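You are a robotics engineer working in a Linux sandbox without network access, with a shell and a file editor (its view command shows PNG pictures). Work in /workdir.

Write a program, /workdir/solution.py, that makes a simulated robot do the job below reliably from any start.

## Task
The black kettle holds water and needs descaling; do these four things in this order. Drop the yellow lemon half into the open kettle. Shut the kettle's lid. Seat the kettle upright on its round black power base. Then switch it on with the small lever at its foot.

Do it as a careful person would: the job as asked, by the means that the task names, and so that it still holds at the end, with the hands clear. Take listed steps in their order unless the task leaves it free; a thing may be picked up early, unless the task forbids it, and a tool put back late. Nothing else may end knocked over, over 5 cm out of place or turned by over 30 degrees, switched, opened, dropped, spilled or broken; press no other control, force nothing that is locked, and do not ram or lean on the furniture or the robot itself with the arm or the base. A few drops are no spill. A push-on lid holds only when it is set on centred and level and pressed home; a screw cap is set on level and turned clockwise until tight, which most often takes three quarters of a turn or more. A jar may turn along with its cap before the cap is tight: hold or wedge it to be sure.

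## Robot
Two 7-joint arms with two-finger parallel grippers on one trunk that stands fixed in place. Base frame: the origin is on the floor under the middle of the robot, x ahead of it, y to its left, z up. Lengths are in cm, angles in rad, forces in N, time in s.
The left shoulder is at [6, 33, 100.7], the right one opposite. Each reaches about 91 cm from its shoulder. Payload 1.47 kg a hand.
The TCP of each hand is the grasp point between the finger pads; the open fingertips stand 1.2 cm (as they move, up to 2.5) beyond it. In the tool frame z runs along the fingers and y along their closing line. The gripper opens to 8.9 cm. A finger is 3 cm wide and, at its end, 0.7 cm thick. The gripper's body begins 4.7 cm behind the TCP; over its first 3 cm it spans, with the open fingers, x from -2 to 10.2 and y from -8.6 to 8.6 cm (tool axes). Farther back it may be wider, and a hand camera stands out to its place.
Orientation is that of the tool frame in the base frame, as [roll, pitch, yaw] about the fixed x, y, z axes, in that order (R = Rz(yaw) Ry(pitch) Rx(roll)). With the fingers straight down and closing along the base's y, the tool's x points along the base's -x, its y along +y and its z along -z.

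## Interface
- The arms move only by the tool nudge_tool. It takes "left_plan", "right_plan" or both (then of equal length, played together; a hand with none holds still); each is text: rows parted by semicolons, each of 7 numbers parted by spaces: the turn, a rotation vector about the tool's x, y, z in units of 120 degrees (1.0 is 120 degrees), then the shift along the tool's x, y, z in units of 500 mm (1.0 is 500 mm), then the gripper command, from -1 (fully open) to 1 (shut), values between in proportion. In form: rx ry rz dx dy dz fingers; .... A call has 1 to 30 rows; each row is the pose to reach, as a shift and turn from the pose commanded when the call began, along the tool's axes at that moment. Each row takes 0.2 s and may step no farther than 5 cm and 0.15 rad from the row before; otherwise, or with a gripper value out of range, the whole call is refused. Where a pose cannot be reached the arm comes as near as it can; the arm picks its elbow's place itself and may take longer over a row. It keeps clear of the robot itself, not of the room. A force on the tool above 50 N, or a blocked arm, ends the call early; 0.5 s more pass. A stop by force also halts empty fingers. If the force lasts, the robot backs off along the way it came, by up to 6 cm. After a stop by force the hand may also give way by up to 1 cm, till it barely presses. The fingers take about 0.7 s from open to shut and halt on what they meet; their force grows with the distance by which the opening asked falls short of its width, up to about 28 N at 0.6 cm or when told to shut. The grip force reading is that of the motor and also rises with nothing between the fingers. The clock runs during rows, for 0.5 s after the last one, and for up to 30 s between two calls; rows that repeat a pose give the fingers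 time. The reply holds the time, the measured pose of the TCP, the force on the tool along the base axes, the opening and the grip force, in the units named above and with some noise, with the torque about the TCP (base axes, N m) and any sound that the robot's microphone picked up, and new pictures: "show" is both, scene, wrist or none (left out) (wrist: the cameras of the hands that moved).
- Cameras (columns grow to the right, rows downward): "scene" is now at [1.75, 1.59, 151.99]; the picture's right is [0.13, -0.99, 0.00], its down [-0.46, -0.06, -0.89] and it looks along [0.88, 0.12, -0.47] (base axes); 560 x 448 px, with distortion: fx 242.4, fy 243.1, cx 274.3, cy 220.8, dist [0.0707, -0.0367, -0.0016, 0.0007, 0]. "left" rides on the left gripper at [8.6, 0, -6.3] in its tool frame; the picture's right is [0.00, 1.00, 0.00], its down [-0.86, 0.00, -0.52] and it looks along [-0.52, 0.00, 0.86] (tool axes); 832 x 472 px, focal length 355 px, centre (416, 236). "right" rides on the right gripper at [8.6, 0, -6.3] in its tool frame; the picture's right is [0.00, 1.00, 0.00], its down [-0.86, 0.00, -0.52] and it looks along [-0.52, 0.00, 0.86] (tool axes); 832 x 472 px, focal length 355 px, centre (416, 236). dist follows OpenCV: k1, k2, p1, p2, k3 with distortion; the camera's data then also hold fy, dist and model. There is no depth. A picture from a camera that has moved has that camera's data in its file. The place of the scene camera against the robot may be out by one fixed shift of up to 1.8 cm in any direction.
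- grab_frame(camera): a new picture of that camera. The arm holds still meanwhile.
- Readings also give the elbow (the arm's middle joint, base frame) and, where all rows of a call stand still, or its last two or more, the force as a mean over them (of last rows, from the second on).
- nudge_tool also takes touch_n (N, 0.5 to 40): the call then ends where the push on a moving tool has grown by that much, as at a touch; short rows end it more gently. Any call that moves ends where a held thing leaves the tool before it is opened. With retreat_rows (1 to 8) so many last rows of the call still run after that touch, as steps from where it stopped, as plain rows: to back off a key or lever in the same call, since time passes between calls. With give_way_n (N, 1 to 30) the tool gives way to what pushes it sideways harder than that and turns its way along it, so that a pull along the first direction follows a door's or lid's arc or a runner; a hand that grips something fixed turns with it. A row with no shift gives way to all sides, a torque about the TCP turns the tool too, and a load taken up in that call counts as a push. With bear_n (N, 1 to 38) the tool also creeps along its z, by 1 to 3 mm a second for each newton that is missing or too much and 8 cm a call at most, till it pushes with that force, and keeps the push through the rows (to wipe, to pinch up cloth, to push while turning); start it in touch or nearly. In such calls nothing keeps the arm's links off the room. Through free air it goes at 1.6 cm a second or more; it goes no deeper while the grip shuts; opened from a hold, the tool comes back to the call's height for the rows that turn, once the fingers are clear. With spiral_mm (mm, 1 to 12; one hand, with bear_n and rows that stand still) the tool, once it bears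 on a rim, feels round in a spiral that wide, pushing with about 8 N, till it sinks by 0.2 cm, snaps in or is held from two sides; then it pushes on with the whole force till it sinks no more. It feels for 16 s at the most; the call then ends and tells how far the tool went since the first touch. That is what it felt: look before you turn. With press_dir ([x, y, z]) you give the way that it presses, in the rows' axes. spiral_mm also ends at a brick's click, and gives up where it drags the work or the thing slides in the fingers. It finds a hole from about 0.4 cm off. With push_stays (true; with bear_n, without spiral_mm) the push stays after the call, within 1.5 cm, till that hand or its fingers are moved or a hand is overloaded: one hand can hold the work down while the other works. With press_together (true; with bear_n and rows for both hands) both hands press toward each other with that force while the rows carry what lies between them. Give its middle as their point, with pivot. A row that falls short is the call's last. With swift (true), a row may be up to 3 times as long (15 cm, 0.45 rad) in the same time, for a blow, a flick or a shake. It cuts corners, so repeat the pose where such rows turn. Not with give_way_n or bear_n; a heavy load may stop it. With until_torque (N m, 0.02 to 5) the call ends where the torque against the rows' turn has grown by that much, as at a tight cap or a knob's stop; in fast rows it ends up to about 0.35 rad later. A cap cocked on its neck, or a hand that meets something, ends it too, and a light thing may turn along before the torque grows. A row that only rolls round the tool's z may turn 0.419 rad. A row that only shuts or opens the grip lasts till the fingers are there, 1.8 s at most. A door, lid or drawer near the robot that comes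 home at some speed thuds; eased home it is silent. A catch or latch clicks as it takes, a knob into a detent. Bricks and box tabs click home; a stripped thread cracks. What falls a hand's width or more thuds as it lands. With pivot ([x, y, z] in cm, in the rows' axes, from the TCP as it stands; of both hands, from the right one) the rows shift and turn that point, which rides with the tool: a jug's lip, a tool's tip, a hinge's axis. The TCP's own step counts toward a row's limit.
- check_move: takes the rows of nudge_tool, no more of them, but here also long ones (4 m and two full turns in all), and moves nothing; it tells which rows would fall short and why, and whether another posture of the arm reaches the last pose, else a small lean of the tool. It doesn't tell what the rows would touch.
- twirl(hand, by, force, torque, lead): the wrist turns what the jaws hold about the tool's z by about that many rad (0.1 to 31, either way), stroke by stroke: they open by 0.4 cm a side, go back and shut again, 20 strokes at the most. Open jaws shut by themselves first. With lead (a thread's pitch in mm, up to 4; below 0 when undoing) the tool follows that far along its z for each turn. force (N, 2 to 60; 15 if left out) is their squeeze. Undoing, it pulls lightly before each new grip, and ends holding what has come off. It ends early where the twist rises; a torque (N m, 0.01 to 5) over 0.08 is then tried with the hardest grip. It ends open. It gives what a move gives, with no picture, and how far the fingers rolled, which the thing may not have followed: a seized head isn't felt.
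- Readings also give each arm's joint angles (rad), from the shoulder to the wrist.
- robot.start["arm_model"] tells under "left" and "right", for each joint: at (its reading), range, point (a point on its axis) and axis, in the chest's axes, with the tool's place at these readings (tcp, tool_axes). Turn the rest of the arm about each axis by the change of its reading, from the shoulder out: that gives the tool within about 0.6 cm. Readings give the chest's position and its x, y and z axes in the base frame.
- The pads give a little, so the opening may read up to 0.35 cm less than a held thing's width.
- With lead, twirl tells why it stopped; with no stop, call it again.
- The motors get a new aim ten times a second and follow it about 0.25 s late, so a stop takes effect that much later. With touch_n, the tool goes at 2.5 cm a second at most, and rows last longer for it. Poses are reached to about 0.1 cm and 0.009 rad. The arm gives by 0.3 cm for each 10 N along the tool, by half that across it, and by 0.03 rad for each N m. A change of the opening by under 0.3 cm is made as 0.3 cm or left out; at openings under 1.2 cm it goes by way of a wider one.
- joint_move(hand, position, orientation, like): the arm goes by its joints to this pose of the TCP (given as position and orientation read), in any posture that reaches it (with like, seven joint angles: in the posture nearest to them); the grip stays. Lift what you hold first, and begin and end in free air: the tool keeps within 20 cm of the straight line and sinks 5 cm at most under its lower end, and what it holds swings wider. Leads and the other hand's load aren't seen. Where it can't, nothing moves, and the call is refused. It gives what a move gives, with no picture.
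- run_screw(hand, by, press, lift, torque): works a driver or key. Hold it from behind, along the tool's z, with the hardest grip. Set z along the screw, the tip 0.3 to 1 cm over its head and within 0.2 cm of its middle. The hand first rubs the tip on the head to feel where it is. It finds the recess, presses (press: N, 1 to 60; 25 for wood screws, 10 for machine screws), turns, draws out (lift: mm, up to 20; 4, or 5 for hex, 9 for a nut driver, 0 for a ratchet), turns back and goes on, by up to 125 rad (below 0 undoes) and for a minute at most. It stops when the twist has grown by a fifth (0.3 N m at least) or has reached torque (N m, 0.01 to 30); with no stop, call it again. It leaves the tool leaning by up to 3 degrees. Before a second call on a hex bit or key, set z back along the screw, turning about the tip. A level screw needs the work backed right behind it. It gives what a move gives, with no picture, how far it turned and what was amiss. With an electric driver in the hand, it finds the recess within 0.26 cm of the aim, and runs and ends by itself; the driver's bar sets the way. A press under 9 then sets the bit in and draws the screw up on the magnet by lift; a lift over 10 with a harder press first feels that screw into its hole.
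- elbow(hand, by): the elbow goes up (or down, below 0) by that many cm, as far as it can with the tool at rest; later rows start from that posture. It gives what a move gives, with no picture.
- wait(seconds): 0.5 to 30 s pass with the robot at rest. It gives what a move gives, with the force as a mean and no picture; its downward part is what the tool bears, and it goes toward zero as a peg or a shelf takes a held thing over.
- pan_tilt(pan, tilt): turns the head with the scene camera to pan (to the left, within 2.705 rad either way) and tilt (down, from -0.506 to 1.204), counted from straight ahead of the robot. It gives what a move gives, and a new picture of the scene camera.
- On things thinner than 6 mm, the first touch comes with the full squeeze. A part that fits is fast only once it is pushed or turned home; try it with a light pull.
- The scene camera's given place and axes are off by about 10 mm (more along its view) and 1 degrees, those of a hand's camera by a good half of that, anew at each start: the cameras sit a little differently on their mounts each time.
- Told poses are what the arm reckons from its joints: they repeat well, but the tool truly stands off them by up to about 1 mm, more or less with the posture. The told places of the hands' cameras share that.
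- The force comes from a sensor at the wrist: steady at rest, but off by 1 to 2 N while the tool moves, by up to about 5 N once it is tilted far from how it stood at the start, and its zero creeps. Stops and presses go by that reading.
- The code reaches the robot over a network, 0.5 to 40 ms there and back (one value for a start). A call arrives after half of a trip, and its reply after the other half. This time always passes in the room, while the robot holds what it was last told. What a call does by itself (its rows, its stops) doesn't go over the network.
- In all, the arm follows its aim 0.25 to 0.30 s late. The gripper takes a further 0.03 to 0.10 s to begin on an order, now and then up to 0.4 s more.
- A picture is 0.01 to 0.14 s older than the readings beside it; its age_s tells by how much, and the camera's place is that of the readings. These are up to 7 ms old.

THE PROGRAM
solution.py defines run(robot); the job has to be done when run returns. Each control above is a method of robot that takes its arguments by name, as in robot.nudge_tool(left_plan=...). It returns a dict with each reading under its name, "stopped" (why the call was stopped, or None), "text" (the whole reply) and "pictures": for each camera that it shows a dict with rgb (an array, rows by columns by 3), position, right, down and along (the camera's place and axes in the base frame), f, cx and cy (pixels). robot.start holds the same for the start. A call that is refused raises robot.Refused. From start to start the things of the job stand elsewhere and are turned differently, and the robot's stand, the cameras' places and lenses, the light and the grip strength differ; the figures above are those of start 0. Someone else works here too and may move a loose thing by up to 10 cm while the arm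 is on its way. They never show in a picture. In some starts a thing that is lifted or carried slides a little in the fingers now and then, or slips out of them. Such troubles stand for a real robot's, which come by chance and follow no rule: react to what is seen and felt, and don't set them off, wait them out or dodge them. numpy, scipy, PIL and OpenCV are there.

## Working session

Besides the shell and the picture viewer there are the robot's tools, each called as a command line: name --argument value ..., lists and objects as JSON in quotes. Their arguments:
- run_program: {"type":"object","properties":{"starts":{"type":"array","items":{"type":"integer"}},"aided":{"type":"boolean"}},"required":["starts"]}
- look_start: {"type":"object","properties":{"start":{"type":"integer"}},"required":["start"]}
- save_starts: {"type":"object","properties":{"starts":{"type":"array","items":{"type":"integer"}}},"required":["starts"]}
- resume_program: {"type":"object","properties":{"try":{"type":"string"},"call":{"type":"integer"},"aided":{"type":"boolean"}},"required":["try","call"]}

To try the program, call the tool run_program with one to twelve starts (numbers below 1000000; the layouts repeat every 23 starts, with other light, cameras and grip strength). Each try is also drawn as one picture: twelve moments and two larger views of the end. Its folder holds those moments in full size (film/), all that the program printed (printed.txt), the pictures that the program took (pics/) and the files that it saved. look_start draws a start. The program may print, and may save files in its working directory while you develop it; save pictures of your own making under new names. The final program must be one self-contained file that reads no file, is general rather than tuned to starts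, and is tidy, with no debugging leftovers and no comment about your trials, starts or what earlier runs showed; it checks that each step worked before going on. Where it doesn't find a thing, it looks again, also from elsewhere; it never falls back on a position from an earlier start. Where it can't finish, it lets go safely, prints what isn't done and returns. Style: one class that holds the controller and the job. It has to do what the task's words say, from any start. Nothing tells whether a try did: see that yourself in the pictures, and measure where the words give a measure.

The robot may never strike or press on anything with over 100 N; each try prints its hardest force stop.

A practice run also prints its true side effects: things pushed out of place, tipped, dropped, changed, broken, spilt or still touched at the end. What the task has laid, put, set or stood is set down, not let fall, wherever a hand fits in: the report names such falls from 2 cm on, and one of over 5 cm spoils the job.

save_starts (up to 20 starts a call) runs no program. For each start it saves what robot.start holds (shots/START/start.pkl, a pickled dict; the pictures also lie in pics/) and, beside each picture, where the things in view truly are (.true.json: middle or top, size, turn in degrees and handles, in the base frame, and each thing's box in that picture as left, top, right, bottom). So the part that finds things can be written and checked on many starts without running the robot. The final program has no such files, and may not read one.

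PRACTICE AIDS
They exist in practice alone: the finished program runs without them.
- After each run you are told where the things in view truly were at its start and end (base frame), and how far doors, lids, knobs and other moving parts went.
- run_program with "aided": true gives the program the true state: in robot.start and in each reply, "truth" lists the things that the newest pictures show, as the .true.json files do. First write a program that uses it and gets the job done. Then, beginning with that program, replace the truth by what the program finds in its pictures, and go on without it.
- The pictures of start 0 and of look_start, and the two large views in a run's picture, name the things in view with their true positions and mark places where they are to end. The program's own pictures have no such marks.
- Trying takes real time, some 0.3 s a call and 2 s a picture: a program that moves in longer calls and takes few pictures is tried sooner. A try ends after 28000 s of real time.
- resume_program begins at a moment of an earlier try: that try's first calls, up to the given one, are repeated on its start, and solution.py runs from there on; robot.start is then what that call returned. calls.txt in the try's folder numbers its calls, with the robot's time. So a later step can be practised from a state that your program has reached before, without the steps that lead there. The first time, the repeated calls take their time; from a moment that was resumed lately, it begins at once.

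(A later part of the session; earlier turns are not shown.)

```bash
cd /workdir && ls && wc -l src/* && cat dev/mk.sh && cat src/a_head.py src/b_arm.py src/c_things.py
```

```text
dev
pics
runs
shots
solution.py
src
src_v1
src_v2
src_v3
start0
  104 src/a_head.py
  139 src/b_arm.py
   66 src/c_things.py
  161 src/d_see.py
  185 src/dd_routes.py
  126 src/e0_job_core.py
  264 src/e_job_see.py
  138 src/f_job_plan.py
  267 src/g_job_steps.py
 1450 total
#!/bin/sh
# usage: mk.sh [extra files]; builds solution.py from src (plus development extras)
cd /workdir && cat src/a_head.py src/b_arm.py src/c_things.py src/d_see.py src/dd_routes.py src/e0_job_core.py src/e_job_see.py src/f_job_plan.py src/g_job_steps.py "$@" > solution.py && python3 -c "exec(open('solution.py').read())" && wc -l solution.py
"""Descale a kettle: lemon in, lid shut, kettle on its base, lever down.

Lengths are in cm and angles in rad. The pose of a thing is (x, y, z, yaw, tilt about x, tilt
about y). A kettle's own x axis runs from the middle of its foot toward its handle. The counter's
own frame lies at its front right corner, x toward the wall and y toward the sink.
"""
import math
from collections import namedtuple
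from contextlib import suppress
from functools import partial
from itertools import cycle, product

import cv2
import numpy as np
from scipy import ndimage
from scipy.linalg import block_diag
from scipy.spatial.transform import Rotation

HANDS = ("left", "right")
OTHER = {"left": "right", "right": "left"}
UP = np.array([0.0, 0.0, 1.0])


def unit(v):
    v = np.asarray(v, float)
    return v / (np.linalg.norm(v, axis=-1, keepdims=True) + 1e-12)


def wrap(angle):
    return (angle + np.pi) % (2 * np.pi) - np.pi


def bearing(v):
    return np.arctan2(v[..., 1], v[..., 0])


def _turn(angle, i, j):
    angle = np.asarray(angle, float)
    m = np.zeros(angle.shape + (3, 3))
    m[..., i, i] = m[..., j, j] = np.cos(angle)
    m[..., j, i] = np.sin(angle)
    m[..., i, j] = -m[..., j, i]
    m[..., 3 - i - j, 3 - i - j] = 1.0
    return m


def rot_y(angle):
    return _turn(angle, 2, 0)


def rot_z(angle):
    return _turn(angle, 0, 1)


def rot(vector):
    return Rotation.from_rotvec(vector).as_matrix()


def rotvec(matrix):
    return Rotation.from_matrix(matrix).as_rotvec()


def axes_of(pose):
    return rot([pose[4], pose[5], 0.0]) @ rot_z(pose[3])


def frames_of(scene):
    return {name: (pose[:3], axes_of(pose)) for name, pose in scene.items()}


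def placed(pose, points):
    """Points of a thing's own frame, in the base frame."""
    return np.asarray(points, float) @ axes_of(pose).T + pose[:3]


def pose_of(origin, axes):
    """The pose of a thing that stands about upright."""
    tilt = np.cross(UP, axes[:, 2])
    tilt *= math.acos(min(axes[2, 2], 1.0)) / (np.linalg.norm(tilt) + 1e-12)
    return np.r_[origin, bearing((rot(-tilt) @ axes)[:, 0]), tilt[:2]]


def aim(azimuth, pitch, roll=0.0):
    """Tool axes with the fingers along the azimuth, pitched down; camera on top at roll 0."""
    level = np.array([[0.0, 0.0, 1.0], [0.0, -1.0, 0.0], [1.0, 0.0, 0.0]])
    return rot_z(azimuth) @ rot_y(pitch) @ level @ rot_z(roll)


def lathe(profile, centre=(0.0, 0.0), count=48):
    """Points of a body of revolution, from (radius, height) pairs."""
    a = np.linspace(0, 2 * np.pi, count, endpoint=False)
    return np.vstack([np.c_[centre[0] + r * np.cos(a), centre[1] + r * np.sin(a), np.full(count, z)]
                      for r, z in profile])


def ball(centre, radii):
    profile = [(math.cos(a), math.sin(a)) for a in np.linspace(-1.4, 1.4, 9)]
    return lathe(profile, count=16) * radii + centre


def box(xs, ys, zs):
    return np.array([(x, y, z) for x in xs for y in ys for z in zs], float)


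# The arms: two mirrored chains of joints that turn about z, y, z, y, z, y, z.
SHOULDER = {"left": np.array([6.0, 33.0, 100.7]), "right": np.array([6.0, -33.0, 100.7])}
SIGNS = {"left": np.array([-1.0, 1, -1, 1, -1, 1, -1]), "right": np.ones(7)}
UPPER_ARM = np.array([5.25, 0.0, 29.3])
FOREARM = np.array([-7.75, 0.0, 34.25])
WRIST_TO_TCP = np.array([-7.6, 0.0, 24.68])
FLANGE = np.diag([-1.0, -1.0, 1.0])
LOWEST = np.array([-3.054, -2.024, -3.054, -0.052, -3.054, -1.658, -3.054])
HIGHEST = np.array([3.054, 2.059, 3.054, 3.159, 3.054, 3.106, 3.054])
ELBOW_STRAIGHT = 0.4
REST = np.array([-0.51, -0.58, -0.21, 2.24, 1.39, 1.53, -1.66])
RAISED = np.array([-0.02, -0.45, 0.14, 1.73, 0.58, 0.95, -0.58])
WIDE = np.array([-0.49, -0.6, 0.01, 2.03, 0.71, 1.01, -1.01])
# Places to look from: the posture of both arms and the pan of the head.
VANTAGES = ((REST, 0.1), (RAISED, 0.0), (WIDE, 0.3), (REST, -0.1))
OPEN = 8.9

# Balls that fill the right arm: the joint that carries each, its place from that joint, its radius.
ARM_BALLS = np.array([
    (2, -5, 0, -8, 5.8), (2, 0, 0, 0, 5.8),
    (3, 0, -8.5, 0, 5.8), (3, -4, -8.5, 6, 5.5), (3, -7.75, -8, 12, 5.8), (3, -7.75, 0, 12.5, 5.6),
    (4, 0, 0, -15, 5), (4, 0, -4, -9, 5), (4, 0, -6.5, -4, 4.5), (4, 0, -6, 0, 4.8),
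    (5, 0, 0.5, 0, 5.2), (5, -6.5, 0, -0.5, 5), (5, -7.6, 0, 5.5, 4.5)])


def chain(hand, joints):
    """Origin and axes of each of the seven joints; the last pair is the tool's pose."""
    joints = np.asarray(joints) * SIGNS[hand]
    axes = [rot_z(joints[..., 0])]
    for k in range(1, 7):
        axes.append(axes[-1] @ (rot_y if k % 2 else rot_z)(joints[..., k]))
    axes[6] = axes[6] @ FLANGE
    elbow = SHOULDER[hand] + axes[2] @ UPPER_ARM
    wrist = elbow + axes[3] @ FOREARM
    shoulder = np.broadcast_to(SHOULDER[hand], elbow.shape)
    origins = [shoulder, shoulder, elbow, elbow, wrist, wrist, wrist + axes[5] @ WRIST_TO_TCP]
    return np.stack(origins, -2), np.stack(axes, -3)


def postures(hand, point, axes):
    """Joint angles that reach a tool pose, for a sweep of the last joint."""
    last = np.linspace(-2.95, 2.95, 61)
    sixth = axes @ FLANGE @ rot_z(-last)
    wrist = point - sixth @ WRIST_TO_TCP - SHOULDER[hand]
    upper, fore = np.linalg.norm(UPPER_ARM), np.linalg.norm(FOREARM)
    bend = ((wrist ** 2).sum(1) - upper ** 2 - fore ** 2) / (2 * upper * fore)
    elbow = np.arccos(np.clip(bend, -1, 1)) + ELBOW_STRAIGHT
    fourth, line = rot_y(elbow), unit(wrist)
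    own_line = unit(UPPER_ARM + fourth @ FOREARM)
    own_hinge = np.broadcast_to([0.0, 1.0, 0.0], line.shape)
    own = np.stack([own_line, own_hinge, np.cross(own_line, own_hinge)], 1)
    # The arm swivels about the shoulder-wrist line until the fifth and sixth axes are square.
    along = (sixth[:, :, 1] * line).sum(1)
    across = sixth[:, :, 1] - along[:, None] * line
    fifth = (own @ fourth[:, :, 2:])[..., 0]
    swivel = -fifth[:, 0] * along / (fifth[:, 2] * np.linalg.norm(across, axis=1) + 1e-9)
    possible = (np.abs(bend) < 1) & (np.abs(swivel) < 1)
    found = []
    for angle in np.arccos(np.clip(swivel, -1, 1)) * [[1], [-1]]:
        normal = (np.cos(angle)[:, None] * unit(across)
                  + np.sin(angle)[:, None] * np.cross(line, unit(across)))
        third = np.stack([line, np.cross(normal, line), normal], 2) @ own
        rest = (third @ fourth).transpose(0, 2, 1) @ sixth
        for s in (1, -1):
            found.append(np.c_[
                np.arctan2(s * third[:, 1, 2], s * third[:, 0, 2]),
                s * np.arccos(np.clip(third[:, 2, 2], -1, 1)),
                np.arctan2(s * third[:, 2, 1], -s * third[:, 2, 0]), elbow,
                np.arctan2(-rest[:, 0, 1], rest[:, 1, 1]),
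                np.arctan2(-rest[:, 2, 0], rest[:, 2, 2]), last][possible])
    found = np.vstack(found) * SIGNS[hand]
    return found[((found > LOWEST) & (found < HIGHEST)).all(1)]


def track(hand, joints, point, axes):
    """The least joint motion that takes the tool to a near pose, and by how much it misses."""
    for _ in range(3):
        origins, frames = chain(hand, joints)
        hinges = np.stack([frames[:, k, :, 1 if k % 2 else 2] for k in range(7)], 1)
        hinges = hinges * SIGNS[hand][:, None]
        slope = np.concatenate([np.cross(hinges, origins[:, 6:] - origins) / 30, hinges], 2)
        miss = np.c_[(point - origins[:, 6]) / 30, np.cross(frames[:, 6], axes, axis=1).sum(2) / 2]
        square = slope.transpose(0, 2, 1) @ slope + 1e-4 * np.eye(6)
        joints = joints + (slope @ np.linalg.solve(square, miss[..., None]))[..., 0]
    return joints, 30 * np.linalg.norm(miss, axis=1)


def stretch(hand, points, axes):
    """How near to its shoulder the wrist can be with the tool at this pose."""
    offset = points - WRIST_TO_TCP[2] * axes[..., 2] - SHOULDER[hand]
    along = (offset * axes[..., 2]).sum(-1)
    across = np.linalg.norm(offset - along[..., None] * axes[..., 2], axis=-1)
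    return np.hypot(along, across + WRIST_TO_TCP[0])


def fingertip(gap):
    """How far the fingertips stand beyond the TCP."""
    return 2.5 - 1.3 * (gap / OPEN) ** 2.5


def sized(centres, radii):
    return np.concatenate([centres, np.broadcast_to(radii, centres[..., :1].shape)], -1)


def hand_balls(points, axes, gap):
    """Balls (x, y, z, radius) that fill the hand; the first ten are its fingers."""
    gap = np.asarray(gap, float)
    tip, half = fingertip(gap), gap / 2
    rows = [(x, side * (half + out), tip - back, radius) for side in (1, -1)
            for x, out, back, radius in ((0.8, 0.35, 0.7, 0.75), (-0.8, 0.35, 0.7, 0.75),
                                         (0, 0.5, 2.6, 1.5), (0, 1.3, 5.2, 1.7), (0, 2.6, 8, 1.7))]
    rows += [(0, side * y, z, radius) for side in (1, -1)
             for y, z, radius in ((2.6, -7.8, 3.0), (2.2, -11.5, 3.7))]
    rows += [(0, 0, -15.5, 4.5), (9.1, 0, -8, 2.4), (5.5, 0, -10.5, 1.6)]
    local = np.stack([np.stack(np.broadcast_arrays(*row, gap)[:4], -1) for row in rows], -2)
    return sized(points[..., None, :] + local[..., :3] @ np.swapaxes(axes, -1, -2), local[..., 3:])


def arm_balls(hand, joints, gap):
    """Balls that fill an arm and then its hand."""
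    origins, axes = chain(hand, joints)
    joint = ARM_BALLS[:, 0].astype(int)
    local = ARM_BALLS[:, 1:4] * [1, SIGNS[hand][0], 1]
    centres = origins[..., joint, :] + (axes[..., joint, :, :] @ local[..., None])[..., 0]
    return np.concatenate([sized(centres, ARM_BALLS[:, 4:]),
                           hand_balls(origins[..., 6, :], axes[..., 6, :, :], gap)], -2)


def clear_of(balls, posts):
    """Each ball's distance to the nearest upright cylinder (x, y, radius, bottom, top)."""
    x, y, z, radius = np.moveaxis(balls, -1, 0).astype(np.float32)
    least = np.full(x.shape, 99.0, np.float32)
    for px, py, width, bottom, top in np.asarray(posts, np.float32):
        side = np.sqrt((x - px) ** 2 + (y - py) ** 2) - width
        over = np.maximum(z - top, bottom - z)
        least = np.minimum(least, np.sqrt(np.maximum(side, 0) ** 2 + np.maximum(over, 0) ** 2))
    return least - radius


# The things, each as convex parts in its own frame.
COUNTER_TOP = 91.0
ON_COUNTER = np.array([0, 0, COUNTER_TOP, 0, 0, 0])
COUNTER_DEPTH = 62.0
SINK_BEGINS = 76.0
HINGE = np.array([6.25, 0.0, 19.9])
LID_OPEN = math.radians(82)
HANDLE_LINE = [(6.5, 17.9), (9.9, 17.9), (11.5, 17.25), (12.17, 15.65), (12.6, 6.9), (11.95, 5.3),
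               (10.35, 4.35), (7.5, 3.6)]
LEVER_ANGLE = math.radians(-60)
LEVER = rot_z(LEVER_ANGLE) @ [11.3, 0.0, 2.6]
SEAT_HEIGHT = 1.65
KETTLE_WEIGHT = 14.0
# Nearer than this to the middle of its base, a kettle stands at least partly on it.
ON_BASE = 16.5


def kettle_parts(lid_angle):
    joints = [ball((x, 0, z), 1.06) for x, z in HANDLE_LINE]
    lid = lathe([(5.6, -0.6), (5.8, 0.05), (4.05, 0.65)], centre=(-6.15, 0))
    lid[:, 0] = np.maximum(lid[:, 0], -10.0)
    knob = ball((-7.4, 0, 2.2), (1.2, 1.2, 0.6))
    return [lathe([(7.6, 0), (7.85, 0.6), (7.75, 2), (6.95, 10), (5.85, 19.3)]),
            np.vstack([box([-7.9], [-0.5, 0.5], [19.5]), box([-5.5], [-2.5, 2.5], [19.3]),
                       [-6.5, 0, 16.7]]),
            box([9.7, 12.55], [-1.23, 1.23], [2.1, 2.35]) @ rot_z(LEVER_ANGLE).T,
            *(np.vstack(pair) for pair in zip(joints, joints[1:])),
            *(part @ rot_y(lid_angle).T + HINGE for part in (lid, knob))]


KETTLE_PARTS = {"open": kettle_parts(LID_OPEN), "shut": kettle_parts(0.0)}
PARTS = {"base": [lathe([(8.85, 0), (8.95, 1.2), (8.87, 2.3)])],
         "lemon": [lathe([(2.65, 0), (2.7, 1.2), (2.27, 2.4), (1.5, 3.4), (0.3, 4.35)], count=24)],
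         "counter": [box([0, COUNTER_DEPTH], [0, 100], [0])]}
COLOUR = {"kettle": "black", "base": "black", "counter": "black", "lemon": "yellow",
          "sponge": "green", "bottle": "red"}
# Radius at the foot, radius at the top and height of each thing's bulk.
BULK = {"kettle": (7.8, 5.9, 19.3), "base": (8.9, 8.9, 2.3), "lemon": (2.8, 2.0, 3.4),
        "sponge": (4.2, 4.2, 3.2), "bottle": (2.8, 2.6, 18.0)}

# How much of a thing's outline has to lie on edges for it to count as seen, or as plainly seen.
SEEN = {"kettle": 0.6, "base": 0.55, "lemon": 0.35, "counter": 0.3}
PLAIN = 0.68
# How much each thing's outline counts for placing the cameras.
TELLING = {"kettle": 0.5, "base": 0.1, "lemon": 0.5, "counter": 0.1}

# What to keep clear of, as upright cylinders (x, y, radius, bottom, top) in the owner's frame.
FITTINGS = {"sponge": (11.8, 63, 6, 0, 3.5), "glass": (37, 60, 4, 0, 15.5),
            "bottle": (50, 60, 5, 0, 26), "plug": (61, 19.8, 2.7, 11, 19.5),
            "tap": (47, 100, 14, 0, 38), "wall": (COUNTER_DEPTH + 3000, 30, 3000, -91, 200)}
KETTLE_POSTS = [(0, 0, 7.8, 0, 5), (0, 0, 7.3, 0, 11), (0, 0, 6.7, 0, 15), (0, 0, 6.1, 0, 19.6),
                (-6.3, 0, 1.7, 17, 19.6), (7.8, 0, 1.2, 2.5, 19), (10, 0, 1.2, 3, 19),
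                (12.4, 0, 1.2, 4.5, 18), (LEVER[0], LEVER[1], 1.6, 1, 2.6)]
LID_POSTS = {"shut": [(0, 0, 5.8, 19, 20.6), (-1.2, 0, 1.3, 19, 22.8)],
             "open": [(5.2, y, 1.0, 19.6, 29.8) for y in np.linspace(-5, 5, 8)]
             + [(7.0, 0, 1.1, 26.2, 28.8)]}
POSTS = {"counter": list(FITTINGS.values()), "base": [(0, 0, 9.0, 0, 2.3)],
         "lemon": [(0, 0, 2.8, 0, 4.3)]}
UNSEEN = (1032, 0, 1000, 0, COUNTER_TOP + 30)
TRUNK = [(-3, 0, 13, 0, 160), (6, 33, 8, 0, 110), (6, -33, 8, 0, 110)]
# Balls (x, y, z, radius) that fill a kettle that is carried.
KETTLE_BALLS = np.vstack([np.c_[lathe([(6.9, 1.0)], count=12), np.ones(12)],
                          [(0, 0, 8, 6.5), (0, 0, 15, 5.8), (12.3, 0, 7, 1.4), (12.3, 0, 16, 1.4),
                           (LEVER[0], LEVER[1], 2.6, 1.5), (5.5, 0, 25, 3)]])
```

```bash
cd /workdir && cat src/d_see.py src/dd_routes.py src/e0_job_core.py
```

```text
# The cameras sit a little off their told poses; these offsets are estimated along with the things.
CAMERAS = ("scene", "left", "right")
MOUNT_PLAY = np.r_[[0.8, 0.8, 1.5] + [0.011] * 3, ([0.4, 0.4, 0.9] + [0.007] * 3) * 2]
MOUNT_TRUST = np.diag(MOUNT_PLAY ** -2)
# How far a pose may stray from its guess in a fit.
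STANDING = np.diag([4, 4, 0.03, 0.3, 0.001, 0.001])
ADRIFT = np.diag([4, 4, 2, 0.3, 0.1, 0.1])
TUMBLED = np.diag([4, 4, 0.3, 0.001, 0.4, 0.4])
# The outline of an open finger's tip as its own camera sees it, in the tool's frame.
FINGERTIP = np.array([(1.46, 5.17, -0.3), (1.46, 5.17, 1.16), (1.46, 4.6, 1.16),
                      (1.2, 4.43, 1.16), (-1.46, 4.43, 1.16), (-1.46, 4.43, -1.8)])
Fit = namedtuple("Fit", "pose support trust pull")


def prepared(picture):
    """A picture with one channel for each colour; a thing is higher in its own than around it."""
    red, green, blue = cv2.split(cv2.GaussianBlur(picture["rgb"].astype(np.float32), (0, 0), 0.9))
    total = red + green + blue + 45
    view = dict(picture, axes=np.c_[picture["right"], picture["down"], picture["along"]])
    view["black"] = -np.log(total)
    yellow = np.minimum(red, green) - blue - np.abs(red - green) / 2
    view["yellow"] = 3 * np.maximum(yellow, 0) / total
    view["pale yellow"] = 0.7 * np.tanh(view["yellow"] / 0.3)
    view["green"] = 5 * np.maximum(green - np.maximum(red, blue), 0) / total
    view["red"] = 2 * np.maximum(red - 1.3 * np.maximum(green, blue), 0) / total
    return view


def project(view, mount, points):
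    """Pixels of base-frame points, for a camera that is off its told pose by mount."""
    seen = ((points - view["position"]) @ view["axes"] - mount[:3]) @ rot(mount[3:])
    depth = np.maximum(seen[..., 2], 1.0)
    x, y = seen[..., 0] / depth, seen[..., 1] / depth
    if "dist" in view:
        k1, k2, p1, p2, k3 = view["dist"][:5]
        r = np.minimum(x * x + y * y, 2.2)
        radial = 1 + r * (k1 + r * (k2 + r * k3))
        x, y = (x * radial + 2 * p1 * x * y + p2 * (r + 2 * x * x),
                y * radial + 2 * p2 * x * y + p1 * (r + 2 * y * y))
    return np.stack([view["cx"] + view["f"] * x, view["cy"] + view.get("fy", view["f"]) * y], -1)


def sample(image, pixels, outside=0.0):
    return ndimage.map_coordinates(image, [pixels[..., 1], pixels[..., 0]], order=1, cval=outside)


def paint(mask, pixels, value=1.0):
    hull = cv2.convexHull(np.round(np.clip(pixels, -5000, 5000)).astype(np.int32))
    cv2.fillConvexPoly(mask, hull, value)


def pixels_per_cm(view, point):
    return view["f"] / max((point - view["position"]) @ view["axes"][:, 2], 5.0)


def outline(view, mount, pose, parts, hidden):
    """Visible points on the outline of convex parts, in their own frame, with outward normals."""
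    covered = hidden.copy()
    spacing = np.clip(0.6 * pixels_per_cm(view, pose[:3]), 3.0, 5.0)
    points, pixels, normals = [], [], []
    for part in parts:
        flat = np.clip(project(view, mount, placed(pose, part)), -5000, 5000)
        paint(covered, flat)
        ring = cv2.convexHull(flat.astype(np.float32), returnPoints=False)[:, 0]
        ring = np.r_[ring, ring[0]]
        sides = np.diff(flat[ring], axis=0)
        ends = np.cumsum(np.linalg.norm(sides, axis=1) + 1e-9)
        places = np.arange(0, ends[-1], spacing)
        side = np.searchsorted(ends, places)
        share = ((ends[side] - places) / (np.linalg.norm(sides[side], axis=1) + 1e-9))[:, None]
        points.append(part[ring[side]] * share + part[ring[side + 1]] * (1 - share))
        pixels.append(flat[ring[side]] * share + flat[ring[side + 1]] * (1 - share))
        normals.append(unit(sides[side, ::-1] * [1, -1]))
    points, pixels, normals = np.vstack(points), np.vstack(pixels), np.vstack(normals)
    visible = (sample(covered, pixels + 2.5 * normals, 1.0) + sample(hidden, pixels, 1.0)) == 0
    return points[visible], normals[visible]


def edge(image, pixels, normals):
    """How steeply the image falls along the normals, where it does not change across them."""
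    across = normals[..., ::-1] * [1, -1]
    fall = sample(image, pixels - normals) - sample(image, pixels + normals)
    skew = sample(image, pixels - across) - sample(image, pixels + across)
    fall = fall * fall ** 2 / (fall ** 2 + 4 * skew ** 2 + 1e-9)
    return np.maximum(fall, -0.5 * fall)


def sureness(fall):
    return fall ** 2 / (fall ** 2 + 0.07 ** 2)


def nearest_edges(image, pixels, normals, reach):
    """Offset along each normal to its best edge within reach (pixels), and how sure that is."""
    steps = np.linspace(-reach, reach, int(4 * reach) + 1)
    fall = edge(image, pixels[:, None] + steps[:, None] * normals[:, None], normals[:, None])
    middle = fall[:, 1:-1]
    peaks = (middle >= fall[:, :-2]) & (middle >= fall[:, 2:])
    score = peaks * np.sqrt(middle) * np.exp(-(steps[1:-1] / reach) ** 2)
    best = score.argmax(1) + 1
    before, peak, after = (fall[np.arange(len(best)), best + k] for k in (-1, 0, 1))
    nudge = np.clip((after - before) / (4 * peak - 2 * before - 2 * after + 1e-9), -0.5, 0.5)
    return steps[best] + nudge * (steps[1] - steps[0]), sureness(peak) * (score.max(1) > 0)


def best_shift(image, pixels, normals, reach):
    """The shift in the picture, within reach (pixels), that lays most of an outline on edges."""
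    thin = slice(None, None, 1 + len(pixels) // 90)
    steps = np.linspace(-reach, reach, 2 * min(int(reach / 1.4) + 1, 18) + 1)
    shifts = np.stack(np.meshgrid(steps, steps), -1).reshape(-1, 1, 2)
    score = sureness(edge(image, pixels[thin] + shifts, normals[thin])).mean(1)
    score *= 1 - 0.15 * (shifts[:, 0] ** 2).sum(1) / reach ** 2
    return shifts[score.argmax(), 0], score.max()


def camera_offset(view, point, axes):
    """How sure a hand's camera is of its open fingertips, and the shift of it that suits them."""
    corners = np.stack([FINGERTIP, FINGERTIP[::-1] * [1, -1, 1]])
    counts = np.array([[7, 4, 0, 10, 8], [8, 10, 0, 4, 7]])
    own = np.vstack([np.linspace(a, b, 2 * count + 1)[1::2] for finger, row in zip(corners, counts)
                     for a, b, count in zip(finger, finger[1:], row)])
    sides = np.repeat(np.diff(corners, axis=1).reshape(-1, 3), counts.ravel(), 0)
    found = []
    for depth in np.linspace(-2.2, 2.2, 23):
        pixels, beside = (project(view, np.r_[0, 0, depth, 0, 0, 0], point + each @ axes.T)
                          for each in (own, own + 0.01 * sides))
        normals = unit(beside - pixels)[:, ::-1] * [-1, 1]
        shift, score = best_shift(view["black"], pixels, normals, 38)
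        distance = (point - view["position"]) @ view["axes"][:, 2] - depth
        found.append((score, *-shift * distance / view["f"], depth))
    return max(found)[0], np.array(max(found)[1:])


def pinched(lever):
    """How far a held thing may stray: it swings about the fingers, and slides mainly downward."""
    swings = np.eye(3)[[2, 0, 1]]
    play = np.diag([0.25, 0.25, 0.8, 0.05, 0.05, 0.05])
    play[:3, 3:] = 0.05 * np.cross(swings, lever).T
    return play


def on_rind(place, heading):
    """The pose of a lemon half that has rolled over and lies with its cut face aslant."""
    along, across, _ = rot_z(heading).T
    return np.r_[place[:3] - along + 3.3 * UP, 0, 2.34 * across[:2]]


def leeway(pose):
    return TUMBLED if np.hypot(*pose[4:]) > 1 else STANDING


def differ(name, pose, other):
    """Whether two poses of a thing are farther apart than pictures err."""
    turned = name == "kettle" and abs(wrap(pose[3] - other[3])) > 0.15
    return turned or np.linalg.norm(pose[:2] - other[:2]) > 2.5


def slopes(function, values, step=1e-3):
    here = function(values)
    return np.stack([(function(values + d) - here) / step for d in step * np.eye(len(values))], -1)


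# A route is a row of tool poses for one piece of the job: a gate that is clear of everything, an
# entry close to the thing, the pose in touch with it, and what follows. Its free choices come from
# draws between 0 and 1, so that many variants can be built and rated at once.
Stop = namedtuple("Stop", "point axes gap touch", defaults=[False])
Route = namedtuple("Route", "thing stops cost path", defaults=[None])
Plan = namedtuple("Plan", "cost hand builder draw joints")
Hold = namedtuple("Hold", "hand offset axes")
CHOICES = 8
FORBIDDEN = 100.0
LEMON_WIDTH = 5.3
LEMON_GRIP = 4.8
LEMON_FREE = 7.5
CARRY_HEIGHT = 4.2
PLOUGH_HEIGHT = 2.55
SLIDE_HEIGHT = 1.1
YAWS = np.linspace(-np.pi, np.pi, 24, endpoint=False)


def spread(draws, *ranges):
    return [low + (high - low) * draws[:, k] for k, (low, high) in enumerate(ranges)]


def vectors(x, y, z):
    return np.stack(np.broadcast_arrays(x, y, z), -1)


def shortfall(value, least, plenty):
    """A cost that is 0 with plenty and 1 at the least, and forbids anything less."""
    share = np.maximum(plenty - value, 0) / (plenty - least)
    return np.where(share > 1, FORBIDDEN + 3 * share, share ** 2)


def inside_counter(scene, points):
    """How far points lie inside the edges of the free counter top."""
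    x, y, _ = np.moveaxis((points - scene["counter"][:3]) @ axes_of(scene["counter"]), -1, 0)
    return np.minimum(np.minimum(x, y), SINK_BEGINS - y)


def take_route(scene, hand, draws):
    """Takes the lemon by its sides and raises it."""
    lemon = np.r_[placed(scene["lemon"], 0.6 * UP)[:2], COUNTER_TOP]
    swing, pitch, rise, back, short = spread(
        draws, (-1.7, 1.7), (0.2, 1.5), (8, 20), (0, 16), (0, 1.2))
    azimuth = bearing(lemon - SHOULDER[hand]) + swing
    axes = aim(azimuth, pitch)
    ahead = rot_z(azimuth)[..., 0]
    height = 0.35 + 1.5 * np.cos(pitch) + 2.15 * np.sin(pitch)
    grasp = lemon + height[:, None] * UP - (short * np.cos(pitch))[:, None] * ahead
    raised = grasp + rise[:, None] * UP - back[:, None] * ahead
    stops = [Stop(grasp - 13 * axes[..., 2] + 6 * UP, axes, OPEN),
             Stop(grasp - 7 * axes[..., 2], axes, OPEN), Stop(grasp, axes, OPEN, True),
             Stop(grasp + 2 * UP, axes, LEMON_WIDTH, True), Stop(raised, axes, LEMON_WIDTH)]
    off_counter = np.maximum(12 - inside_counter(scene, raised), 0)
    on_cut_face = (axes[..., 1] @ axes_of(scene["lemon"])[:, 2]) ** 2
    return Route("lemon", stops, (pitch - 0.9) ** 2 + short + 0.1 * off_counter + 8 * on_cut_face)


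def drop_route(scene, hand, draws):
    """Holds the lemon over the kettle's mouth, as low as the open lid lets it."""
    kettle = scene["kettle"]
    swing, pitch, back, extra = spread(draws, (-2.0, 2.0), (0.1, 1.5), (0, 8), (-4, 10))
    extra = np.maximum(extra, 0)
    axes = aim(bearing(kettle[:3] - SHOULDER[hand]) + swing, pitch)
    lowest = placed(kettle, vectors(-0.8, 0, 21.6 + 2.0 * np.sin(pitch) + 0.5 * np.cos(pitch)))
    stops = [Stop(lowest + 14 * UP - back[:, None] * axes[..., 2], axes, LEMON_WIDTH),
             Stop(lowest + (6 + 0.6 * extra[:, None]) * UP, axes, LEMON_FREE),
             Stop(lowest + extra[:, None] * UP, axes, LEMON_FREE)]
    return Route("kettle", stops, (pitch - 0.85) ** 2 + 0.5 * extra)


def lid_route(scene, hand, draws):
    """Tips the lid over with the shut fingers, from behind."""
    kettle = scene["kettle"]
    swing, pitch, side = spread(draws, (-1.8, 1.8), (0.15, 1.4), (-3.8, 3.8))
    axes = aim(bearing(kettle[:3] - SHOULDER[hand]) + swing, pitch)
    behind, ahead = (placed(kettle, vectors(x, side, 27.6)) - 1.8 * axes[..., 2] for x in (11, 2))
    stops = [Stop(behind - 5 * axes[..., 2] + 8 * UP, axes, 0.0), Stop(behind, axes, 0.0),
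             Stop(ahead, axes, 0.0, True), Stop(ahead + 8 * UP, axes, 0.0)]
    # The fingers should point at the lid's back or along it, not reach over its edge.
    over = np.maximum(axes[..., 2] @ axes_of(kettle)[:, 0], 0)
    return Route("kettle", stops, 0.1 * side ** 2 + 4 * over ** 2)


def lever_route(scene, hand, draws):
    """Presses the lever with the lowest corner of the shut fingers."""
    kettle = scene["kettle"]
    swing, pitch = spread(draws, (-1.7, 1.7), (0.35, 1.3))
    lever = placed(kettle, LEVER)
    axes = aim(bearing(lever - SHOULDER[hand]) + swing, pitch)
    touch = lever - 2.5 * axes[..., 2] + 1.4 * axes[..., 0]
    outward = rot_z(kettle[3] + LEVER_ANGLE)[:, 0]
    stops = [Stop(touch - 9 * axes[..., 2] + 5 * UP + 3 * outward, axes, 0.0),
             Stop(touch + 2.5 * UP, axes, 0.0), Stop(touch - 0.6 * UP, axes, 0.0, True)]
    return Route("kettle", stops, (pitch - 0.7) ** 2)


def handle_hold(side, share, _):
    """The handle lies aslant between the fingers, which jams it against the kettle's weight."""
    axes = aim(side * np.pi / 2, 0.05 + 0.35 * share, side * 0.6)
    return [12.45, 0, 12] + 0.6 * axes[..., 2], axes, 7.4


def rim_hold(side, share, place):
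    """The rim of the open kettle is pinched, to slide it over the counter."""
    angle = np.sign(place) * (1.1 + np.abs(place))
    axes = aim(angle + side * np.pi / 2, 0.7 + 0.85 * share)
    return rot_z(angle) @ [5.75, 0, 18.6], axes, 3.5


def kettle_route(scene, draws, hold, waypoints, cost):
    """Lifts the kettle, takes it through waypoints (place, height, turn), lets go and backs out."""
    kettle = scene["kettle"]
    side, share, place = spread(draws, (-1, 1), (0, 1), (-1, 1))
    point, axes, gap = hold(np.where(side < 0, -1, 1), share, place)

    def stop(origin, frame, back=0):
        held, tool = origin + (frame @ point[..., None])[..., 0], frame @ axes
        return Stop(held - back * tool[..., 2], tool, gap, not back)

    each = np.zeros(len(draws))
    path = [(vectors(at[..., 0], at[..., 1], COUNTER_TOP + height + each), kettle[3] + turn + each)
            for at, height, turn in [(kettle, waypoints[0][1], 0), *waypoints]]
    goal, now, then = path[-1][0], axes_of(kettle), rot_z(path[-1][1])
    stops = [stop(kettle[:3] + 7 * UP, now, 12), stop(kettle[:3], now, 7), stop(kettle[:3], now),
             *(stop(origin, rot_z(yaw)) for origin, yaw in path),
             stop(goal, then, 7), stop(goal + 7 * UP, then, 12)]
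    return Route("kettle", stops, cost, path)


def seat_route(lever_costs, heading, scene, hand, draws):
    """Carries the kettle onto its base, turned so that the lever can be reached.

    Given a heading, it comes in that way just over the rim, to plough the cord out of the dish.
    """
    kettle, base = scene["kettle"], scene["base"]
    turn, swing = spread(draws[:, 3:], (-2.6, 2.6), (-0.6, 0.6))
    cost = np.interp(kettle[3] + turn, YAWS, lever_costs, period=2 * np.pi) + 0.2 * np.abs(turn)
    if heading is None:
        share = max(1 - 18 / np.linalg.norm(base[:2] - kettle[:2]), 0)
        waypoints = [(kettle + share * (base - kettle), CARRY_HEIGHT, share * turn),
                     (base, CARRY_HEIGHT, turn)]
    else:
        entry = base[:3] - 13 * rot_z(heading + swing)[..., 0]
        waypoints = [(entry, CARRY_HEIGHT, turn), (entry, PLOUGH_HEIGHT, turn),
                     ((entry + base[:3]) / 2, PLOUGH_HEIGHT, turn), (base, PLOUGH_HEIGHT, turn)]
        cost = cost + 3 * swing ** 2
    return kettle_route(scene, draws, handle_hold, waypoints + [(base, SEAT_HEIGHT, turn)], cost)


def shift_route(hold, scene, hand, draws):
    """Moves the kettle on the counter to where both hands reach it and its handle is handy."""
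    kettle = scene["kettle"]
    turn, x, y = spread(draws[:, 3:], (-2.6, 2.6), (-22, 10), (-20, 20))
    goal = vectors(kettle[0] + x, kettle[1] + y, COUNTER_TOP)
    cost = (awkwardness(scene, goal, kettle[3] + turn) + 0.04 * np.hypot(x, y)
            + 3 * (hold is rim_hold) + 2 * shortfall(inside_counter(scene, goal), 7.5, 10)
            + 2 * shortfall(np.linalg.norm(goal - scene["base"][:3], axis=1), 19, 23))
    height = kettle[2] - COUNTER_TOP + SLIDE_HEIGHT
    return kettle_route(scene, draws, hold, [(goal, height, turn), (goal, 0.0, turn)], cost)


def awkwardness(scene, place, yaw):
    """How badly a kettle stands for the hand that is nearest to the base."""
    base = scene["base"][:3]
    carrier, other = sorted(SHOULDER.values(), key=lambda at: np.linalg.norm(base - at))
    near, far = (np.linalg.norm(place - at, axis=-1) for at in (carrier, other))
    return (5 * np.abs(wrap(yaw - bearing(carrier - place) - 1.0))
            + 0.3 * np.maximum(np.abs(near - 62) - 6, 0) + 0.3 * np.maximum(far - 76, 0))


def steps_of(stops):
    """Tool poses, gaps and touch marks in small steps along stops, and the step of each stop."""
    steps, marks = [stops[0]], [0]
    for a, b in zip(stops, stops[1:]):
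        turn = rotvec(np.swapaxes(a.axes, 1, 2) @ b.axes)
        length = np.linalg.norm(b.point - a.point, axis=1) / 5 + np.linalg.norm(turn, axis=1) / 0.3
        count = int(np.clip(length.max(), 1, 14)) + 1
        for share in np.arange(1, count + 1) / count:
            steps.append(Stop(a.point + share * (b.point - a.point), a.axes @ rot(share * turn),
                              b.gap, b.touch or a.touch and share < 1))
        marks.append(len(steps) - 1)
    points, axes, gaps, touch = zip(*steps)
    return np.stack(points, 1), np.stack(axes, 1), np.array(gaps), np.array(touch), marks


class Setback(Exception):
    """A step did not go as meant; it is begun anew."""


class Descaler:
    """Sees the kitchen, plans the arms' routes and does the job."""

    def __init__(self, robot):
        self.robot = robot
        self.state = dict(robot.start)
        self.asked = {hand: OPEN for hand in HANDS}
        self.sounds = ""
        self.random = np.random.default_rng(0)
        self.mounts = np.zeros(6 * len(CAMERAS))
        self.mount_trust = MOUNT_TRUST
        self.sights = {}
        self.fingers_seen = {hand: 0.42 for hand in HANDS}
        self.views = []
        self.poses = {}
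        self.lid = "open"
        self.hold = None
        self.unloaded = 0.0
        self.way_out = []
        self.lemon_way = None
        self.fell_over_mouth = False
        self.lemon_inside = False
        self.switched_on = False
        self.shifts = 0
        self.slants = cycle((0.0, 1.1, -1.1))

    # ---------------------------------------------------------------- moving

    def call(self, control, **arguments):
        try:
            reply = getattr(self.robot, control)(**arguments)
        except self.robot.Refused as refusal:
            raise Setback(f"{control} was refused: {refusal}") from refusal
        self.state.update(reply)
        lines = reply["text"].splitlines()
        self.sounds += "".join(line for line in lines if line.startswith("heard"))
        return reply

    def tool(self, hand):
        return (np.array(self.state[hand + "_position"]),
                Rotation.from_euler("xyz", self.state[hand + "_orientation"]).as_matrix())

    def joints(self, hand):
        return np.array(self.state[hand + "_joint angles"])

    def gap(self, hand):
        return self.state[hand + "_finger_gap"]

    def force(self, hand):
        return np.array(self.state[hand + "_ft_force"])

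    def lemon_hand(self):
        """The hand that holds the lemon, if one does."""
        for hand in HANDS:
            if self.asked[hand] == LEMON_GRIP and self.gap(hand) > LEMON_GRIP + 0.15:
                return hand
        return None

    def rows(self, hand, turns, shifts, **options):
        """Plays turns and shifts in the tool's axes; returns why the arm was stopped, if it was."""
        fingers = np.full(len(turns), 1 - 2 * self.asked[hand] / OPEN)
        table = np.c_[turns / (2 * np.pi / 3), shifts / 50, fingers]
        text = "; ".join(" ".join(f"{value:.5f}" for value in row) for row in table)
        return self.call("nudge_tool", **{hand + "_plan": text}, **options)["stopped"]

    def grip(self, hand, gap):
        if gap != self.asked[hand] or abs(gap - self.gap(hand)) > 0.5:
            self.asked[hand] = gap
            self.rows(hand, np.zeros((3, 3)), np.zeros((3, 3)))

    def remaining(self, hand, point, axes):
        """The turn and the shift, in the tool's axes, that take it to a pose."""
        here, frame = self.tool(hand)
        return rotvec(frame.T @ axes), (point - here) @ frame

    def move(self, hand, point, axes, pace=3.0, **options):
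        """Takes the tool through free air along a straight line, at about pace cm a row."""
        for attempt in range(8):
            turn, shift = self.remaining(hand, point, axes)
            miss = max(np.linalg.norm(shift), 30 * np.linalg.norm(turn))
            if miss < 0.25 + 0.15 * attempt:
                return
            part = min(1.0, 27 * pace / miss)
            count = math.ceil(part * miss / pace) + 1
            shares = part * (1 - np.cos(np.pi * np.r_[1:count + 1, count] / count))[:, None] / 2
            stopped = self.rows(hand, shares * turn, shares * shift, **options)
            if stopped or np.linalg.norm(self.force(hand)) > 24:
                raise Setback(stopped or f"the {hand} hand presses on something")
        raise Setback(f"the {hand} arm falls short")

    def feel(self, hand, point, axes, force, pace=0.5):
        """Takes the tool slowly toward a pose; tells whether it met something on the way."""
        for _ in range(2):
            turn, shift = self.remaining(hand, point, axes)
            miss = max(np.linalg.norm(shift), 30 * np.linalg.norm(turn))
            if miss > 0.3:
                count = min(math.ceil(miss / pace), 29)
                shares = np.r_[1:count + 1, count][:, None] / count
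                if self.rows(hand, shares * turn, shares * shift, touch_n=force):
                    return True
        return False

    def travel(self, hand, goal):
        """Takes an arm by its joints to a posture, round whatever is in the way."""
        for _ in range(6):
            if np.abs(goal - self.joints(hand)).max() < 0.2:
                return
            for joints in self.legs(hand, goal):
                point, axes = (each[6] for each in chain(hand, joints))
                angles = Rotation.from_matrix(axes).as_euler("xyz")
                try:
                    reply = self.call("joint_move", hand=hand, position=point.tolist(),
                                      orientation=angles.tolist(), like=joints.tolist())
                except Setback:
                    break
                if reply["stopped"]:
                    raise Setback(reply["stopped"])
                if np.abs(joints - self.joints(hand)).max() > 0.3:
                    break
        if np.linalg.norm(self.tool(hand)[0] - chain(hand, goal)[0][6]) > 3:
            raise Setback(f"the {hand} arm finds no way")
```

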